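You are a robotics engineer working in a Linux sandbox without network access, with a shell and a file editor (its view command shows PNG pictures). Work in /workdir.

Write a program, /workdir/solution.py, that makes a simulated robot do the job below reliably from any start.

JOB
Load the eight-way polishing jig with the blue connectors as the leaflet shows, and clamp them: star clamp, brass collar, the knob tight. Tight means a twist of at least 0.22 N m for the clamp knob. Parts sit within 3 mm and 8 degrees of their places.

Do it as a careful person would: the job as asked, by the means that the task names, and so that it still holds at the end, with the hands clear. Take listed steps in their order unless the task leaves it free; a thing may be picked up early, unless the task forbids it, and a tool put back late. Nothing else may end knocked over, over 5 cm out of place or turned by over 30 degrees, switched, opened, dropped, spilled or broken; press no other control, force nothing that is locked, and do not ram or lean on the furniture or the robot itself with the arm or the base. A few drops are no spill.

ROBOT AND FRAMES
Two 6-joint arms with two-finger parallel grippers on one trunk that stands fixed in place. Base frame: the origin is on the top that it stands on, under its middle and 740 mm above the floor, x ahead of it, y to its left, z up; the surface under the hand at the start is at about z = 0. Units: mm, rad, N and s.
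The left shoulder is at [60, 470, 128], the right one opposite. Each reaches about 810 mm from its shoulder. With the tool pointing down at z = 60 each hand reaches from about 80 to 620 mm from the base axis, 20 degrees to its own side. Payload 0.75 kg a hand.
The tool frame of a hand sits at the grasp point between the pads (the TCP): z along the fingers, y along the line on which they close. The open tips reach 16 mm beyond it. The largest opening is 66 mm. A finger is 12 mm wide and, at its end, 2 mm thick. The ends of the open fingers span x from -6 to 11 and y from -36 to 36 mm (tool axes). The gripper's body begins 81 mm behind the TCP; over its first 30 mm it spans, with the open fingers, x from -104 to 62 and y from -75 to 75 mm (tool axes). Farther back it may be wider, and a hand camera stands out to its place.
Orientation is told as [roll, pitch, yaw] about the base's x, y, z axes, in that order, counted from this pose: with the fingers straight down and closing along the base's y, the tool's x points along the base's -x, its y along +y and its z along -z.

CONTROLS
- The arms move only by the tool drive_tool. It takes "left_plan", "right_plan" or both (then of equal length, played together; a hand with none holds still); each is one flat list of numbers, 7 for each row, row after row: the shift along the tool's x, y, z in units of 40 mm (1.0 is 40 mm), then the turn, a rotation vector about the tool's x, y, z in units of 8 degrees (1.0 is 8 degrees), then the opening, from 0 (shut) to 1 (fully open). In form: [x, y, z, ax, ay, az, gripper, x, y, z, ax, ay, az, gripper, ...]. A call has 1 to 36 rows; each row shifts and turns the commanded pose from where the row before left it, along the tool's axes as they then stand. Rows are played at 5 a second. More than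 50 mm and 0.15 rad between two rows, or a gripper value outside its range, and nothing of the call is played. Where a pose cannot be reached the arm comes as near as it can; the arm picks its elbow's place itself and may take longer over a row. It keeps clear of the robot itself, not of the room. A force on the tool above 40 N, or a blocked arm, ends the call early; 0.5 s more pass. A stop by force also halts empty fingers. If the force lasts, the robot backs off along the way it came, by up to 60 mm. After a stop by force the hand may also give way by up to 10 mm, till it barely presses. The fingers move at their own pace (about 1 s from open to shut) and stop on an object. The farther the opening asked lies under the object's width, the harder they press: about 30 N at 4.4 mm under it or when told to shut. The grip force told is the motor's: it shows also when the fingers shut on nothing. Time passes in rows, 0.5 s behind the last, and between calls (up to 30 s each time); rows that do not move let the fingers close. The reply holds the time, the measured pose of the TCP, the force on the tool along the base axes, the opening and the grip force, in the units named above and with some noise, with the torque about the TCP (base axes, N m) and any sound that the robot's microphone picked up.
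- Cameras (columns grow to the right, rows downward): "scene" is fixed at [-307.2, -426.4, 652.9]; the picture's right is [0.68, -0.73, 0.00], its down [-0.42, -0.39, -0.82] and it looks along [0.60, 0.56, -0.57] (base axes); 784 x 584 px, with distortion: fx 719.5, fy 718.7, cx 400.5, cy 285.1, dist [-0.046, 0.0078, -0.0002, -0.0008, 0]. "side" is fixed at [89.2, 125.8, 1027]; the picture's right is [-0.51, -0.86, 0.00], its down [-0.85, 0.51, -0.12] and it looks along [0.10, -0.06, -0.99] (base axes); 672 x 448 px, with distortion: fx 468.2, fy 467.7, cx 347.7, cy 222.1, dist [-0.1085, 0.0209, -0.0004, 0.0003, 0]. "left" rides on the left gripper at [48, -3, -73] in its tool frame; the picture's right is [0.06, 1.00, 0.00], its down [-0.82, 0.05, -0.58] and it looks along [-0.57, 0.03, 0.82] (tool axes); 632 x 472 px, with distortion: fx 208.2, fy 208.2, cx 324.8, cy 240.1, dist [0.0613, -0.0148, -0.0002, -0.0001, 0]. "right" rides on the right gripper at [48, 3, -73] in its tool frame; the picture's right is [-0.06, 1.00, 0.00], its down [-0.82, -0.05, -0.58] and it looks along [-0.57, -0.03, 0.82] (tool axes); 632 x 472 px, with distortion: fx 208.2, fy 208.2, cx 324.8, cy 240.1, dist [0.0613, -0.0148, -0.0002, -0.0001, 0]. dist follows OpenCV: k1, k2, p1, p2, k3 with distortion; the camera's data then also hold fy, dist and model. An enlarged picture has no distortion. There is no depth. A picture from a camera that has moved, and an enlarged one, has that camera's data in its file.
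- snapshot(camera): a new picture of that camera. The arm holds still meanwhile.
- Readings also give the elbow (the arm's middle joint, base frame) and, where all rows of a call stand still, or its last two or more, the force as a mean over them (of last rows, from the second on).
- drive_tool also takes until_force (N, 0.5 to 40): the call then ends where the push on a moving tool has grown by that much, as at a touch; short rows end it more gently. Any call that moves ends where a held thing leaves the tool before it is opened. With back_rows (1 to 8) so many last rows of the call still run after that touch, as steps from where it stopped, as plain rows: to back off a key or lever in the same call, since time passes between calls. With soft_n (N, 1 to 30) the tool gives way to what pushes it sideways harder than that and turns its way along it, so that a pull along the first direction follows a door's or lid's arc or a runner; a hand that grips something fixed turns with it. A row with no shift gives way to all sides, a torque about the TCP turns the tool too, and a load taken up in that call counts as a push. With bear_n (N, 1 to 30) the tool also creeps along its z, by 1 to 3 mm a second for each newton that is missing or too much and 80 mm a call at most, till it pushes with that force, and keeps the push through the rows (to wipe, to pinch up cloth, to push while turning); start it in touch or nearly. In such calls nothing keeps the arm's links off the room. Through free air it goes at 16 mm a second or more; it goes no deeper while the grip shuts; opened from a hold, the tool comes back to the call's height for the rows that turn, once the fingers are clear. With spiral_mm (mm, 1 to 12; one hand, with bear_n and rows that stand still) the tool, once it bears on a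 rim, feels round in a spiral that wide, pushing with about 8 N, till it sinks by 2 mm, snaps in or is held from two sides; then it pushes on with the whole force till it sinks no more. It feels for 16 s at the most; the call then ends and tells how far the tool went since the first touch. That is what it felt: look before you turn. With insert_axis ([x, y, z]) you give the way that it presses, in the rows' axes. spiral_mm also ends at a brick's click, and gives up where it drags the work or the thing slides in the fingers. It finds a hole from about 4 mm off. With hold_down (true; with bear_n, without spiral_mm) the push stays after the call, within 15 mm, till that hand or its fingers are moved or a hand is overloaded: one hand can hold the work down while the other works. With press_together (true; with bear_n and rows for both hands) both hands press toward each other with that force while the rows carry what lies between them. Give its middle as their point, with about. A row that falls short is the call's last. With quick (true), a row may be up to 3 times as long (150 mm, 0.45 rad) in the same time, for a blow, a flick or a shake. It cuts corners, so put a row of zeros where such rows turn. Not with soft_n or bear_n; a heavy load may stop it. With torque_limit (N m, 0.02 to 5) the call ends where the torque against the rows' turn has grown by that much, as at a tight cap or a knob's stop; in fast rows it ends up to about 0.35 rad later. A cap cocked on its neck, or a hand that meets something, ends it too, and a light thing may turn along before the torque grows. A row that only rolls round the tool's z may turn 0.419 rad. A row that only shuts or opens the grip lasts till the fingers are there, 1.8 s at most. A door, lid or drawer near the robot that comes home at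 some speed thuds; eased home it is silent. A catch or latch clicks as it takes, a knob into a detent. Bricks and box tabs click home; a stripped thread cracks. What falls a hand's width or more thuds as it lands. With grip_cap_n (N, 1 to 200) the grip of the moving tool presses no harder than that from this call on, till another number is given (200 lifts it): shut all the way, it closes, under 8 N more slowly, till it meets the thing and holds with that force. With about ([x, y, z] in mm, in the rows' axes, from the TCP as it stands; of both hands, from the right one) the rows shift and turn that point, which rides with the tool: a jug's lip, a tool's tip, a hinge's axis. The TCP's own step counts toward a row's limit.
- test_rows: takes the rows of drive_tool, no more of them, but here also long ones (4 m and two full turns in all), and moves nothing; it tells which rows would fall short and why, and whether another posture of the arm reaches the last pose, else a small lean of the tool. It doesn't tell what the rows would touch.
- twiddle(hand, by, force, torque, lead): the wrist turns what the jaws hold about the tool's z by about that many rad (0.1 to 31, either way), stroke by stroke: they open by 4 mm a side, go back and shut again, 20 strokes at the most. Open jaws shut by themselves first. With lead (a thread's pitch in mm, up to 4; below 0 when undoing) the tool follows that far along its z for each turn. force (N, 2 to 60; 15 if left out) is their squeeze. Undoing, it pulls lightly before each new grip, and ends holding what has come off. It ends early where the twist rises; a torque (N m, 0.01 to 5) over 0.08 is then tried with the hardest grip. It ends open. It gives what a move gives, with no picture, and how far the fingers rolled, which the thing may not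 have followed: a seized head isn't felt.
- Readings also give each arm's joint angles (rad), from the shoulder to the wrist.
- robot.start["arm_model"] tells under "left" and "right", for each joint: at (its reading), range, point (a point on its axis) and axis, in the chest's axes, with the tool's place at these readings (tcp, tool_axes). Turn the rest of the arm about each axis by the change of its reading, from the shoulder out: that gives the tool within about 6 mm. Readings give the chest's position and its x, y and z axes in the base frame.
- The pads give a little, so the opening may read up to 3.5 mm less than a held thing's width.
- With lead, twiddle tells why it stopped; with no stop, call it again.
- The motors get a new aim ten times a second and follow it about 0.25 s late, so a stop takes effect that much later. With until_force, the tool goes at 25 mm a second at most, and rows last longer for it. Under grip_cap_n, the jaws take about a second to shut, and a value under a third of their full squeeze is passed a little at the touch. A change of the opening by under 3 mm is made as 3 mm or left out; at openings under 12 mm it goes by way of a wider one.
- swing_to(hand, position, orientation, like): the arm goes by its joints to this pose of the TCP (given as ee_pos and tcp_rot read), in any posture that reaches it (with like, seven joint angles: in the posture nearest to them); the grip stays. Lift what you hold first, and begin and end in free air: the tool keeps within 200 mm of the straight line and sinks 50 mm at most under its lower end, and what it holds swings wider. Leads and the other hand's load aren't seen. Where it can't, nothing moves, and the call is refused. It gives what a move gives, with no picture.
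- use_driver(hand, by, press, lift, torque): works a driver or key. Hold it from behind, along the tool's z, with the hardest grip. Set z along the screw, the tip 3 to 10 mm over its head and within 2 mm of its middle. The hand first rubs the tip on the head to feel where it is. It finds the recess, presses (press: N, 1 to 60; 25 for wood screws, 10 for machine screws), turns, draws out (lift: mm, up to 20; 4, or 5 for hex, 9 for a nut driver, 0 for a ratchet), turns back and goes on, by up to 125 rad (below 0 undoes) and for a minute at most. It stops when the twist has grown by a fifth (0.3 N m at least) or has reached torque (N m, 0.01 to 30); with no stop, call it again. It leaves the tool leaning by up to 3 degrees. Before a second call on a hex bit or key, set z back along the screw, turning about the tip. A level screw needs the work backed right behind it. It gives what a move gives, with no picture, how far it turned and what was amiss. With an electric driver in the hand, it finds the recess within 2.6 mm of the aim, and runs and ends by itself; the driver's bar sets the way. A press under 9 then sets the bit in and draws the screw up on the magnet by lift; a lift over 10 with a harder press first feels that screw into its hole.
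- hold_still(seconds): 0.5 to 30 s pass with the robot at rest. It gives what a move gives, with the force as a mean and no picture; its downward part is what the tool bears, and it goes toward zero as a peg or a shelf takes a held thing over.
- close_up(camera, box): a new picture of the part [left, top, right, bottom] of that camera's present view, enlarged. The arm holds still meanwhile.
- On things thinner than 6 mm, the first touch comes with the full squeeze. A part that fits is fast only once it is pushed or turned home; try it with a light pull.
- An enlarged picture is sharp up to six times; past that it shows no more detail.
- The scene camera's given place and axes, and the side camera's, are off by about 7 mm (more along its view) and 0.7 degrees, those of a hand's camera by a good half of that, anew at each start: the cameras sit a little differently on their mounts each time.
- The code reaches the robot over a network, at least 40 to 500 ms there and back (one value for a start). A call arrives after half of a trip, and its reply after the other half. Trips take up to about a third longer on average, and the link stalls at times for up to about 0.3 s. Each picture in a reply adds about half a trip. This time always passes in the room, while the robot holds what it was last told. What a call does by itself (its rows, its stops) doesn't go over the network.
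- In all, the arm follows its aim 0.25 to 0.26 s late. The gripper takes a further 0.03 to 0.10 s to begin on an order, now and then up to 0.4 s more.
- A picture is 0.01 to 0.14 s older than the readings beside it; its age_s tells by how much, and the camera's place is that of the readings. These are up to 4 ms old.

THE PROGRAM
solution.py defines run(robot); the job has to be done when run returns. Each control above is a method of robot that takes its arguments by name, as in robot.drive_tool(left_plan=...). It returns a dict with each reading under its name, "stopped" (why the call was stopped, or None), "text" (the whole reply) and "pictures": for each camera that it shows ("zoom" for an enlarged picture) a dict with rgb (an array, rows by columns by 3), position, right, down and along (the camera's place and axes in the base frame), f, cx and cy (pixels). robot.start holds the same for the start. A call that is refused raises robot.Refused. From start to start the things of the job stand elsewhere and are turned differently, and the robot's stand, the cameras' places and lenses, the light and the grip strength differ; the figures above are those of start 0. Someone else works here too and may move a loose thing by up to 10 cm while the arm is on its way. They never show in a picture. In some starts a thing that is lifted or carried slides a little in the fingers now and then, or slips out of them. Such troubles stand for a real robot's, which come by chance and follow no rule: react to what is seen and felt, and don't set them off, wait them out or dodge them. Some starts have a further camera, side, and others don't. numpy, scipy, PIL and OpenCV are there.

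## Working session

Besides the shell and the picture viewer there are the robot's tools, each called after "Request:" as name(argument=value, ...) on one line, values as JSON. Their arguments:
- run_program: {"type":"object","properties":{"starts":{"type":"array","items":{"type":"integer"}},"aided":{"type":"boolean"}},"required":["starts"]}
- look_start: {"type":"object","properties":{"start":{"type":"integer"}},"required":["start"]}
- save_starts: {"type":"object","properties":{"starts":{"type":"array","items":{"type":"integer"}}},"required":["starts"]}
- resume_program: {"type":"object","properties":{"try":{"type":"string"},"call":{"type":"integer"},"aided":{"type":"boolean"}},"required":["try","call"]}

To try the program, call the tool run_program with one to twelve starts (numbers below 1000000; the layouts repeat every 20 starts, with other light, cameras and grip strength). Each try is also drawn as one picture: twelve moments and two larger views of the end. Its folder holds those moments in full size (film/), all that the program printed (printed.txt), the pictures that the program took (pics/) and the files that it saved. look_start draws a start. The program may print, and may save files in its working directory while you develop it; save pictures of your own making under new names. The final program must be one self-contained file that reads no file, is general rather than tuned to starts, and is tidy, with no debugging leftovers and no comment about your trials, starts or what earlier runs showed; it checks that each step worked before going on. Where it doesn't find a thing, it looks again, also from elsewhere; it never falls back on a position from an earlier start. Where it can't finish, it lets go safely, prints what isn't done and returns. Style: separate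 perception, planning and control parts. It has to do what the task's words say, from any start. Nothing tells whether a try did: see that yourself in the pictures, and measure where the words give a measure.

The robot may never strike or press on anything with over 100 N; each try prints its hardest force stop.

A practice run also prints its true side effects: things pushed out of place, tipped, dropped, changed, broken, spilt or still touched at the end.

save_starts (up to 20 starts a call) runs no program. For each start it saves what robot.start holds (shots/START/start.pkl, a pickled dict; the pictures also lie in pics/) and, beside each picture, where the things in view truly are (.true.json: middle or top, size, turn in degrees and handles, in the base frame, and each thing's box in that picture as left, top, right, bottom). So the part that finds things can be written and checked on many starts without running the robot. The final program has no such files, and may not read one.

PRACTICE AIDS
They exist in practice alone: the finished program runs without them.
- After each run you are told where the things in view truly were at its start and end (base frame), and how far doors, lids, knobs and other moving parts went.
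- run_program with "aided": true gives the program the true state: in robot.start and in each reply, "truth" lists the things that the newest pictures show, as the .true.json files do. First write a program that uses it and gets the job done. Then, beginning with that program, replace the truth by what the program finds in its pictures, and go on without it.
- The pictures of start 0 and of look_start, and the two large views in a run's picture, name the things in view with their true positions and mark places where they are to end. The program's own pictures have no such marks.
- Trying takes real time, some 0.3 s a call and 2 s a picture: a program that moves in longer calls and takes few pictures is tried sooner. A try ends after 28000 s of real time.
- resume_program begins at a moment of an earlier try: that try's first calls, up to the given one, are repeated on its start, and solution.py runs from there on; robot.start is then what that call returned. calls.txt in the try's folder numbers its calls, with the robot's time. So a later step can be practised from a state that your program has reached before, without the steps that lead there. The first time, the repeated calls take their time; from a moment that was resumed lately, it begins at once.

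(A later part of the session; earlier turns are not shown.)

View /workdir/pics/m1.png

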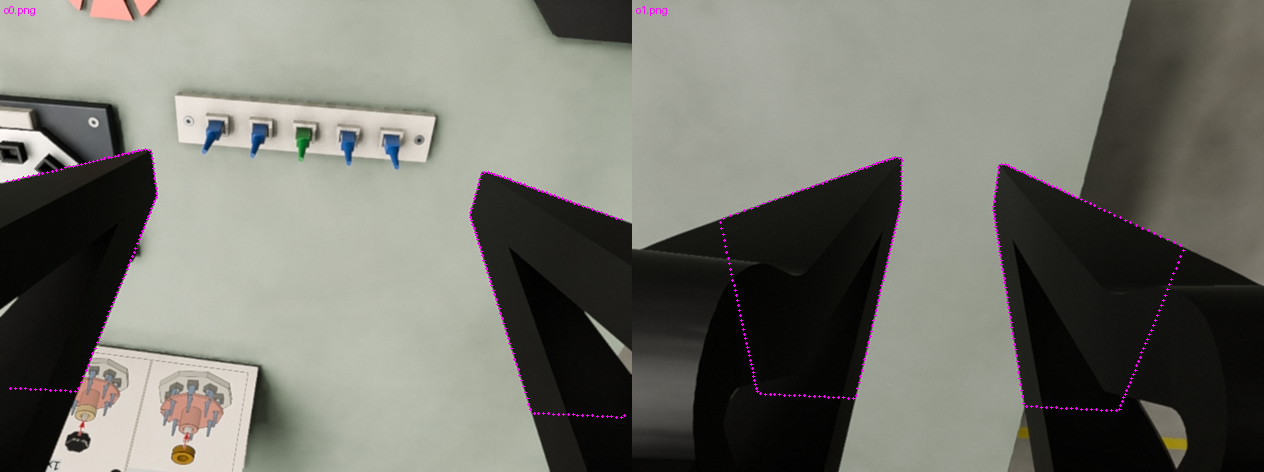

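```bash
cd /workdir && ls && wc -l src/* *.py && cat src/10_geometry.py src/20_parts.py
```

```text
F.pkl
T.pkl
T2.pkl
an1.py
an2.py
an3.py
an4.py
dev.py
explib.py
explib2.py
m2.py
m3.py
m4.py
measure.py
mont.py
pics
rect.py
runs
shots
solution.py
src
start0
  134 src/10_geometry.py
   58 src/20_parts.py
   66 src/30_view.py
  136 src/32_fit.py
   44 src/50_kin.py
   14 an1.py
   23 an2.py
   12 an3.py
    8 an4.py
   21 dev.py
   17 explib.py
   28 explib2.py
   21 m2.py
   22 m3.py
   46 m4.py
  107 measure.py
   14 mont.py
   17 rect.py
  300 solution.py
 1088 total
import numpy as np
import cv2
from scipy.spatial import ConvexHull
from scipy.spatial.transform import Rotation
from scipy.optimize import least_squares

# ======================================================================================
# Geometry: poses are 4 x 4 matrices, lengths mm, angles rad
# ======================================================================================

DEG = np.pi / 180
DOWN = np.diag([-1.0, 1.0, -1.0])


def pose(position=(0, 0, 0), rotation=None):
    T = np.eye(4)
    T[:3, 3] = position
    if rotation is not None:
        T[:3, :3] = rotation
    return T


def turn(vector):
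    return cv2.Rodrigues(np.asarray(vector, float))[0]


def turn_of(rotation):
    return Rotation.from_matrix(rotation).as_rotvec()


def about_z(angle):
    return turn([0, 0, angle])


def flat_pose(x, y, z=0.0, yaw=0.0):
    return pose([x, y, z], about_z(yaw))


def nudge(six):
    return pose(six[:3], turn(six[3:]))


def six_of(T):
    return np.r_[T[:3, 3], turn_of(T[:3, :3])]


def inverse(T):
    return pose(-T[:3, :3].T @ T[:3, 3], T[:3, :3].T)


def apply(T, points):
    return np.asarray(points, float) @ T[:3, :3].T + T[:3, 3]


def yaw_of(T):
    return np.arctan2(T[1, 0], T[0, 0])


def wrap(angle, period=2 * np.pi):
    return (angle + period / 2) % period - period / 2


def norm(vector):
    return float(np.linalg.norm(vector))


class Solid:
    """A convex body. `tone` names the picture channel in which it stands out from its background."""

    def __init__(self, corners, tone=None, weight=1.0):
        self.tone, self.weight = tone, weight
        corners = np.asarray(corners, float)
        hull = ConvexHull(corners)
        self.corners = corners[hull.vertices]
        self.middle = self.corners.mean(0)
        self.radius = np.linalg.norm(self.corners - self.middle, axis=1).max()
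        planes = hull.equations
        self.planes = planes[np.unique(np.round(planes, 4) + 0.0, axis=0, return_index=True)[1]]
        ends, sides = [], []
        for face, others in enumerate(hull.neighbors):
            for k, other in enumerate(others):
                if other > face and planes[face, :3] @ planes[other, :3] < 1 - 1e-7:
                    ends.append(corners[np.delete(hull.simplices[face], k)])
                    sides.append(planes[[face, other]])
        self.ends, self.sides = np.array(ends), np.array(sides)

    def outline(self, eye):
        facing = self.sides @ np.r_[eye, 1.0] > 0
        return self.ends[facing[:, 0] != facing[:, 1]]

    def hides(self, eye, points, margin=0.0):
        """For each point, whether the body, grown by the margin, lies between it and the eye."""
        rays = points - eye
        length = np.linalg.norm(rays, axis=1)
        offset = self.middle - eye
        near = offset @ offset - (rays @ offset / length) ** 2 < (self.radius + 2 * abs(margin) + 1) ** 2
        hidden = np.zeros(len(points), bool)
        if near.any():
            height = self.planes @ np.r_[eye, 1.0] - margin
            rate = rays[near] @ self.planes[:, :3].T
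            rate[np.abs(rate) < 1e-9] = 1e-9
            crossing = -height / rate
            enter = np.where(rate < 0, crossing, 0).max(1)
            leave = np.where(rate > 0, crossing, 1).min(1)
            hidden[near] = enter < np.minimum(leave, 1 - 0.3 / length[near])
        return hidden


def rectangle(width, depth):
    return np.array([[1, 1], [-1, 1], [-1, -1], [1, -1]]) * [width / 2, depth / 2]


def polygon(radius, count=24, start=0.0):
    angles = start + np.arange(count) * 2 * np.pi / count
    return radius * np.c_[np.cos(angles), np.sin(angles)]


def stack(*layers):
    """The corners of a body given by (cross-section, height) layers."""
    return np.vstack([np.c_[section, np.full(len(section), z)] for section, z in layers])


def box(width, depth, bottom, top, bevel=0.0):
    full, inset = rectangle(width, depth), rectangle(width - 2 * bevel, depth - 2 * bevel)
    if not bevel:
        return stack((full, bottom), (full, top))
    return stack((inset, bottom), (full, bottom + bevel), (full, top - bevel), (inset, top))


def drum(radius, bottom, top, bevel=0.0, count=24):
    full, inset = polygon(radius, count), polygon(radius - bevel, count)
    if not bevel:
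        return stack((full, bottom), (full, top))
    return stack((inset, bottom), (full, bottom + bevel), (full, top - bevel), (inset, top))


# ======================================================================================
# The shapes of the things and of the fingers, each in its own frame (origin under its middle)
# ======================================================================================

SOCKET_RING = 36.0
SOCKET_FLOOR, SOCKET_TOP = 21.5, 30.5
POST_SHOULDER, POST_TOP = 86.0, 100.0
RACK_FLOOR, RACK_SLOT_TOP, RACK_PITCH = 10.0, 17.0, 32.0
BODY_HEIGHT, CONNECTOR_HEIGHT = 22.3, 52.0


def slab(width, depth, bottom, top, bevel):
    full = rectangle(width, depth)
    return stack((full, bottom), (full, top - bevel), (rectangle(width - 2 * bevel, depth - 2 * bevel), top))


def socket_pose(index):
    """Where a connector's foot sits in the jig; its x points outward."""
    return flat_pose(0, 0, SOCKET_FLOOR, index * 45 * DEG) @ flat_pose(SOCKET_RING, 0)


def slot_pose(index):
    return flat_pose(0, RACK_PITCH * (index - 2), RACK_FLOOR)


def connector_shape(T=np.eye(4), tone="blue", weight=1.0):
    boot = stack((polygon(3.35, 12), BODY_HEIGHT), (polygon(1.22, 12), CONNECTOR_HEIGHT))
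    return [Solid(apply(T, box(7.1, 8.9, 0, BODY_HEIGHT)), tone, weight), Solid(apply(T, boot), tone, weight / 2)]


def jig_shape():
    rim = polygon(51.8 / np.cos(22.5 * DEG), 8, 22.5 * DEG)
    solids = [Solid(slab(139.7, 139.7, 0.25, 12, 1.25), "dark"),
              Solid(stack((rim, SOCKET_FLOOR - 0.3), (rim, SOCKET_FLOOR)), "light", 0.7),
              Solid(stack((rim * 0.995, 12), (rim * 0.995, SOCKET_FLOOR - 0.3))),
              Solid(drum(6, SOCKET_FLOOR, POST_SHOULDER, count=12)),
              Solid(drum(4, POST_SHOULDER, POST_TOP, count=12))]
    for k in range(4):
        side = flat_pose(0, 0, 0, k * 90 * DEG)
        solids.append(Solid(apply(side @ flat_pose(59.1, 0), slab(11.95, 32.1, 11.7, 20.1, 0.6)), "light"))
        solids.append(Solid(apply(side @ flat_pose(59.05, 59.05), drum(3.85, 12, 12.5, count=12)), "light"))
    for k in range(8):
        solids.append(Solid(apply(socket_pose(k), box(14.0, 15.65, 0, SOCKET_TOP - SOCKET_FLOOR)), "dark"))
    return solids


def rack_shape():
    solids = [Solid(slab(34.4, 188.6, 0, RACK_FLOOR, 0.5), "light")]
    for end in (-1, 1):
        solids.append(Solid(apply(flat_pose(0, 85.65 * end), drum(3.85, RACK_FLOOR, RACK_FLOOR + 0.5, count=12)), "dark"))
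    for k in range(5):
        solids.append(Solid(apply(slot_pose(k), box(14.0, 16.0, 0, RACK_SLOT_TOP - RACK_FLOOR))))
    return solids


JIG, RACK, CONNECTOR = jig_shape(), rack_shape(), connector_shape()
```

```bash
cd /workdir && cat src/30_view.py src/32_fit.py src/50_kin.py dev.py
```

```text
# ======================================================================================
# Perception: pictures, and fitting the outline of a model to them
# ======================================================================================

class View:
    """One picture with its lens. `told` is the camera's pose as the robot gives it."""

    def __init__(self, picture):
        self.rgb = np.asarray(picture["rgb"], np.float32)
        self.height, self.width = self.rgb.shape[:2]
        self.focal = np.array([picture["f"], picture.get("fy") or picture["f"]], float)
        self.centre = np.array([picture["cx"], picture["cy"]], float) + PIXEL_SHIFT
        dist = picture.get("dist")
        self.dist = np.zeros(5) if dist is None else np.asarray(dist, float)
        axes = np.column_stack([picture["right"], picture["down"], picture["along"]])
        self.told = pose(picture["position"], Rotation.from_matrix(axes).as_matrix())
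        self.channels = {}

    def project(self, points):
        """Pixels of points given in the camera's axes."""
        depth = np.maximum(points[:, 2], 1e-3)
        x, y = np.clip(points[:, 0] / depth, -9, 9), np.clip(points[:, 1] / depth, -9, 9)
        k1, k2, p1, p2, k3 = self.dist
        r2 = np.minimum(x * x + y * y, 4.0)
        gain = 1 + r2 * (k1 + r2 * (k2 + r2 * k3))
        u = x * gain + 2 * p1 * x * y + p2 * (r2 + 2 * x * x)
        v = y * gain + p1 * (r2 + 2 * y * y) + 2 * p2 * x * y
        return np.c_[u, v] * self.focal + self.centre

    def rays(self, pixels):
        """Directions, in the camera's axes and of depth 1, through these pixels."""
        pixels = np.asarray(pixels, float).reshape(-1, 2)
        rays = np.c_[(pixels - self.centre) / self.focal, np.ones(len(pixels))]
        for _ in range(8):
            rays[:, :2] += (pixels - self.project(rays)) / self.focal
        return rays

    def inside(self, pixels, border=2.0):
        return ((pixels[:, 0] > border) & (pixels[:, 0] < self.width - 1 - border)
                & (pixels[:, 1] > border) & (pixels[:, 1] < self.height - 1 - border))

    def channel(self, tone):
        """A picture in which things of this tone are bright."""
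        if tone not in self.channels:
            r, g, b = cv2.split(cv2.GaussianBlur(self.rgb, (0, 0), 0.6))
            grey = (r + g + b) / 3
            self.channels[tone] = {
                "light": lambda: grey,
                "dark": lambda: -grey,
                "blue": lambda: 160 * (b - r) / (grey + 50),
                "red": lambda: 160 * (r - g) / (grey + 50),
                "brass": lambda: 160 * (r - b) / (grey + 50),
            }[tone]()
        return self.channels[tone]


PIXEL_SHIFT = 0.0


def sample(image, pixels):
    pixels = np.asarray(pixels, np.float32)
    rows = pixels.reshape(len(pixels), -1, 2)
    values = cv2.remap(image, rows[..., 0], rows[..., 1], cv2.INTER_LINEAR, borderMode=cv2.BORDER_REPLICATE)
    return values.reshape(pixels.shape[:-1] + image.shape[2:])


class Outline:
    """Points along the visible outline of a model, as a camera would see it at the pose T (model to camera).

    `screens` lists other (solids, pose, margin) that may hide it."""

    def __init__(self, view, solids, T, screens=(), spacing=4.0):
        eye = inverse(T)[:3, 3]
        ends = [solid.outline(eye) if solid.tone else np.zeros((0, 2, 3)) for solid in solids]
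        owner = np.repeat(np.arange(len(solids)), [len(e) for e in ends])
        ends = np.concatenate(ends)
        depth = np.maximum(apply(T, ends.mean(1))[:, 2], 20)
        along = ends[:, 1] - ends[:, 0]
        sight = ends.mean(1) - eye
        seen_length = np.linalg.norm(np.cross(along, sight), axis=1) / np.linalg.norm(sight, axis=1)
        counts = np.minimum(seen_length * view.focal[0] / depth / spacing + 0.7, 150).astype(int)
        edge = np.repeat(np.arange(len(ends)), counts)
        share = (np.arange(len(edge)) - np.repeat(np.cumsum(counts) - counts, counts) + 0.5) / counts[edge]
        points = ends[edge, 0] + along[edge] * share[:, None]
        in_camera = apply(T, points)
        keep = (in_camera[:, 2] > 15) & view.inside(view.project(in_camera), 5)
        points, edge = points[keep], edge[keep]
        keep = np.ones(len(points), bool)
        for k, solid in enumerate(solids):
            keep &= ~(solid.hides(eye, points, -0.05) & (owner[edge] != k))
        for others, other_pose, margin in screens:
            into = inverse(other_pose) @ T
            for solid in others:
                keep &= ~solid.hides(apply(into, eye), apply(into, points), margin)
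        self.view, self.points, edge = view, points[keep], edge[keep]
        self.owner = owner[edge]
        self.tones = np.array([str(solid.tone) for solid in solids])[self.owner]
        self.weights = np.array([solid.weight for solid in solids])[self.owner]
        self.pixels = view.project(apply(T, self.points))
        tangent = view.project(apply(T, self.points + 0.01 * along[edge])) - self.pixels
        tangent /= np.linalg.norm(tangent, axis=1, keepdims=True) + 1e-12
        middles = view.project(apply(T, np.array([solid.middle for solid in solids])))[self.owner]
        normal = np.c_[-tangent[:, 1], tangent[:, 0]]
        self.normals = normal * np.sign(((self.pixels - middles) * normal).sum(1))[:, None]

    def find_edges(self, T, reach):
        """The nearest clear edge across each point, within reach (pixels): its pixels and its strength (0 to 1)."""
        pixels = self.view.project(apply(T, self.points))
        found, strength = pixels.copy(), np.zeros(len(pixels))
        steps = np.arange(-np.ceil(reach) - 1.5, np.ceil(reach) + 1.6, 0.5)
        offsets = steps[2:-2]
        for tone in set(self.tones):
            chosen = self.tones == tone
            normals = self.normals[chosen]
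            lines = pixels[chosen, None] + steps[None, :, None] * normals[:, None]
            tangent = normals[:, None, ::-1] * [-1, 1]
            profile = sum(sample(self.view.channel(tone), lines + k * tangent) for k in (-1.3, 0, 1.3)) / 3
            fall = (profile[:, :-4] - profile[:, 4:]) / 2
            inner = fall[:, 1:-1]
            peaks = np.where((inner >= fall[:, :-2]) & (inner >= fall[:, 2:]) & (inner > 0), inner, 0)
            best = np.argmax(np.sqrt(peaks) * np.exp(-0.7 * (offsets[1:-1] / reach) ** 2), 1)
            row = np.arange(len(best))
            a, b, c = fall[row, best], fall[row, best + 1], fall[row, best + 2]
            shift = np.clip(0.5 * (a - c) / np.minimum(a - 2 * b + c, -1e-6), -1, 1)
            found[chosen] += (offsets[best + 1] + 0.5 * shift)[:, None] * normals
            strength[chosen] = np.clip((peaks[row, best] - 2.0) / 5.0, 0, 1)
        return found, strength

    def best_shift(self, reach):
        """The shift of the whole outline in the picture (pixels) at which it meets most edges."""
        step = max(1.0, reach / 22)
        grid = np.arange(-reach, reach + 0.1, step)
        shifts = np.stack(np.meshgrid(grid, grid), -1).reshape(-1, 2)
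        score = np.zeros(len(shifts))
        thinned = np.arange(len(self.points)) % (1 + len(self.points) // 300) == 0
        for tone in set(self.tones[thinned]):
            chosen = thinned & (self.tones == tone)
            image = cv2.GaussianBlur(self.view.channel(tone), (0, 0), 1.2 * step)
            slope = np.dstack([cv2.Sobel(image, cv2.CV_32F, 1, 0), cv2.Sobel(image, cv2.CV_32F, 0, 1)]) * step / 8
            fall = -(sample(slope, self.pixels[chosen, None] + shifts[None]) * self.normals[chosen, None]).sum(-1)
            score += np.clip(fall, -1.5, 5).sum(0)
        return shifts[np.argmax(score)]


class Fit:
    """A model's pose in the camera; `support` is the share of its outline that lies on edges."""

    def __init__(self, T, support=0.0, count=0, spread=None):
        self.T, self.support, self.count = T, support, count
        self.spread = np.full(6, np.inf) if spread is None else spread


def fit_outline(views, solids, guess, sigma, reaches, screens=(), pivot=None, start=None):
    """Moves the model from the guess until its outline lies on the edges of the views (all from one place).

    sigma is the guess's uncertainty (mm, rad) in the pivot's frame; reaches are the search widths (rad)."""
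    pivot = guess if pivot is None else pivot
    rest = inverse(pivot) @ guess
    sigma = np.asarray(sigma, float)
    x = np.zeros(6) if start is None else six_of(inverse(pivot) @ start @ inverse(rest)) / sigma

    def placed(x):
        return pivot @ nudge(x * sigma) @ rest

    for reach in reaches:
        outlines = [Outline(view, solids, placed(x), screens) for view in views]
        outlines = [outline for outline in outlines if len(outline.points)]
        if sum(len(outline.points) for outline in outlines) < 12:
            return Fit(guess)
        widths = [max(reach * outline.view.focal[0], 2.0) for outline in outlines]
        edges = [outline.find_edges(placed(x), width) for outline, width in zip(outlines, widths)]
        strength = np.concatenate([edge[1] for edge in edges])
        weight = strength * np.concatenate([outline.weights for outline in outlines])
        noise = np.concatenate([np.full(len(o.points), max(w / 5, 0.3 + o.view.focal[0] / 3000))
                                for o, w in zip(outlines, widths)])

        def misses(x):
            T = placed(x)
            return np.concatenate([((o.view.project(apply(T, o.points)) - edge[0]) * o.normals).sum(1)
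                                   for o, edge in zip(outlines, edges)]) / noise

        miss = misses(x)
        J = np.column_stack([(misses(x + 1e-3 * unit) - miss) / 1e-3 for unit in np.eye(6)])
        for _ in range(8):
            trust = 0.3 * weight / (1 + miss ** 2 / 2) ** 2
            H = (J.T * trust) @ J + np.eye(6)
            x = x - np.linalg.solve(H, (J.T * trust) @ miss + x)
            miss = misses(x)
    on_edge = (np.abs(miss) < 2) & (strength > 0.2)
    return Fit(placed(x), on_edge.mean(), int(on_edge.sum()), np.sqrt(np.diag(np.linalg.inv(H))) * sigma)


def swing_onto(view, solids, guess, reach, screens=()):
    """The guess, swung about the camera by up to reach (rad) to where its outline meets most edges."""
    outline = Outline(view, solids, guess, screens)
    if len(outline.points) < 8:
        return guess
    middle = outline.pixels.mean(0)
    before, after = view.rays([middle, middle + outline.best_shift(reach * view.focal[0])])
    return pose(rotation=turn(np.cross(before, after) / norm(before) / norm(after))) @ guess


class Kinematics:
    """One arm's joints (the six that turn) and the pose of its tool in the base frame."""

    def __init__(self, model, chest):
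        self.used = [i for i, axis in enumerate(model["axis"]) if norm(axis) > 0.5]
        self.at = np.array(model["at"])[self.used]
        self.limits = np.array(model["range"])[self.used]
        self.points = apply(chest, np.array(model["point"])[self.used])
        axes = np.array(model["axis"])[self.used] @ chest[:3, :3].T
        self.axes = axes / np.linalg.norm(axes, axis=1, keepdims=True)
        tool = Rotation.from_matrix(np.array(model["tool_axes"]).T).as_matrix()
        self.tool = chest @ pose(model["tcp"], tool)

    def chain(self, q):
        """The tool's pose, and each joint's point and axis."""
        T, points, axes = np.eye(4), [], []
        for point, axis, angle in zip(self.points, self.axes, q - self.at):
            points.append(apply(T, point))
            axes.append(T[:3, :3] @ axis)
            R = turn(axis * angle)
            T = T @ pose(point - R @ point, R)
        return T @ self.tool, np.array(points), np.array(axes)

    def forward(self, q):
        return self.chain(q)[0]

    def jacobian(self, q):
        T, points, axes = self.chain(q)
        return np.c_[np.cross(axes, T[:3, 3] - points), axes].T

    def solve(self, target, q):
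        q = np.array(q, float)
        weights = np.array([1, 1, 1, 200, 200, 200.0])
        for _ in range(60):
            T = self.forward(q)
            miss = np.r_[target[:3, 3] - T[:3, 3], turn_of(target[:3, :3] @ T[:3, :3].T)] * weights
            if norm(miss) < 1e-3:
                return q
            J = self.jacobian(q) * weights[:, None]
            step = np.linalg.solve(J.T @ J + np.eye(6), J.T @ miss)
            q += step * min(1, 0.3 / np.abs(step).max())
        return None
import json,cv2,numpy as np,glob,os,pickle
def load_src(*names):
    g={}
    for f in sorted(glob.glob('/workdir/src/*.py')):
        if not names or any(os.path.basename(f).startswith(n) for n in names):
            exec(compile(open(f).read(),f,'exec'),g)
    return g
def loadpic(path):
    path=path.replace('.png','')
    j=json.load(open(path+'.json'))
    p={k:(np.array(v) if isinstance(v,list) else v) for k,v in j.items()}
    p['rgb']=cv2.imread(path+'.png')[:,:,::-1].copy()
    return p
def overlay(g,view,items,name=None,k=1,screens=(),crop=None):
    im=cv2.resize(view.rgb[:,:,::-1].astype(np.uint8),None,fx=k,fy=k,interpolation=cv2.INTER_CUBIC)
    for n,(solids,T) in enumerate(items):
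        o=g['Outline'](view,solids,T,screens,spacing=4.0)
        for a in o.pixels: cv2.circle(im,tuple(np.round(((a+.5)*k-.5)*8).astype(int)),7,[(255,0,255),(0,255,255),(0,255,0),(0,128,255)][n%4],-1,cv2.LINE_AA,3)
    if crop: im=im[crop[1]*k:crop[3]*k,crop[0]*k:crop[2]*k]
    if name: cv2.imwrite(name,im)
    return im
```

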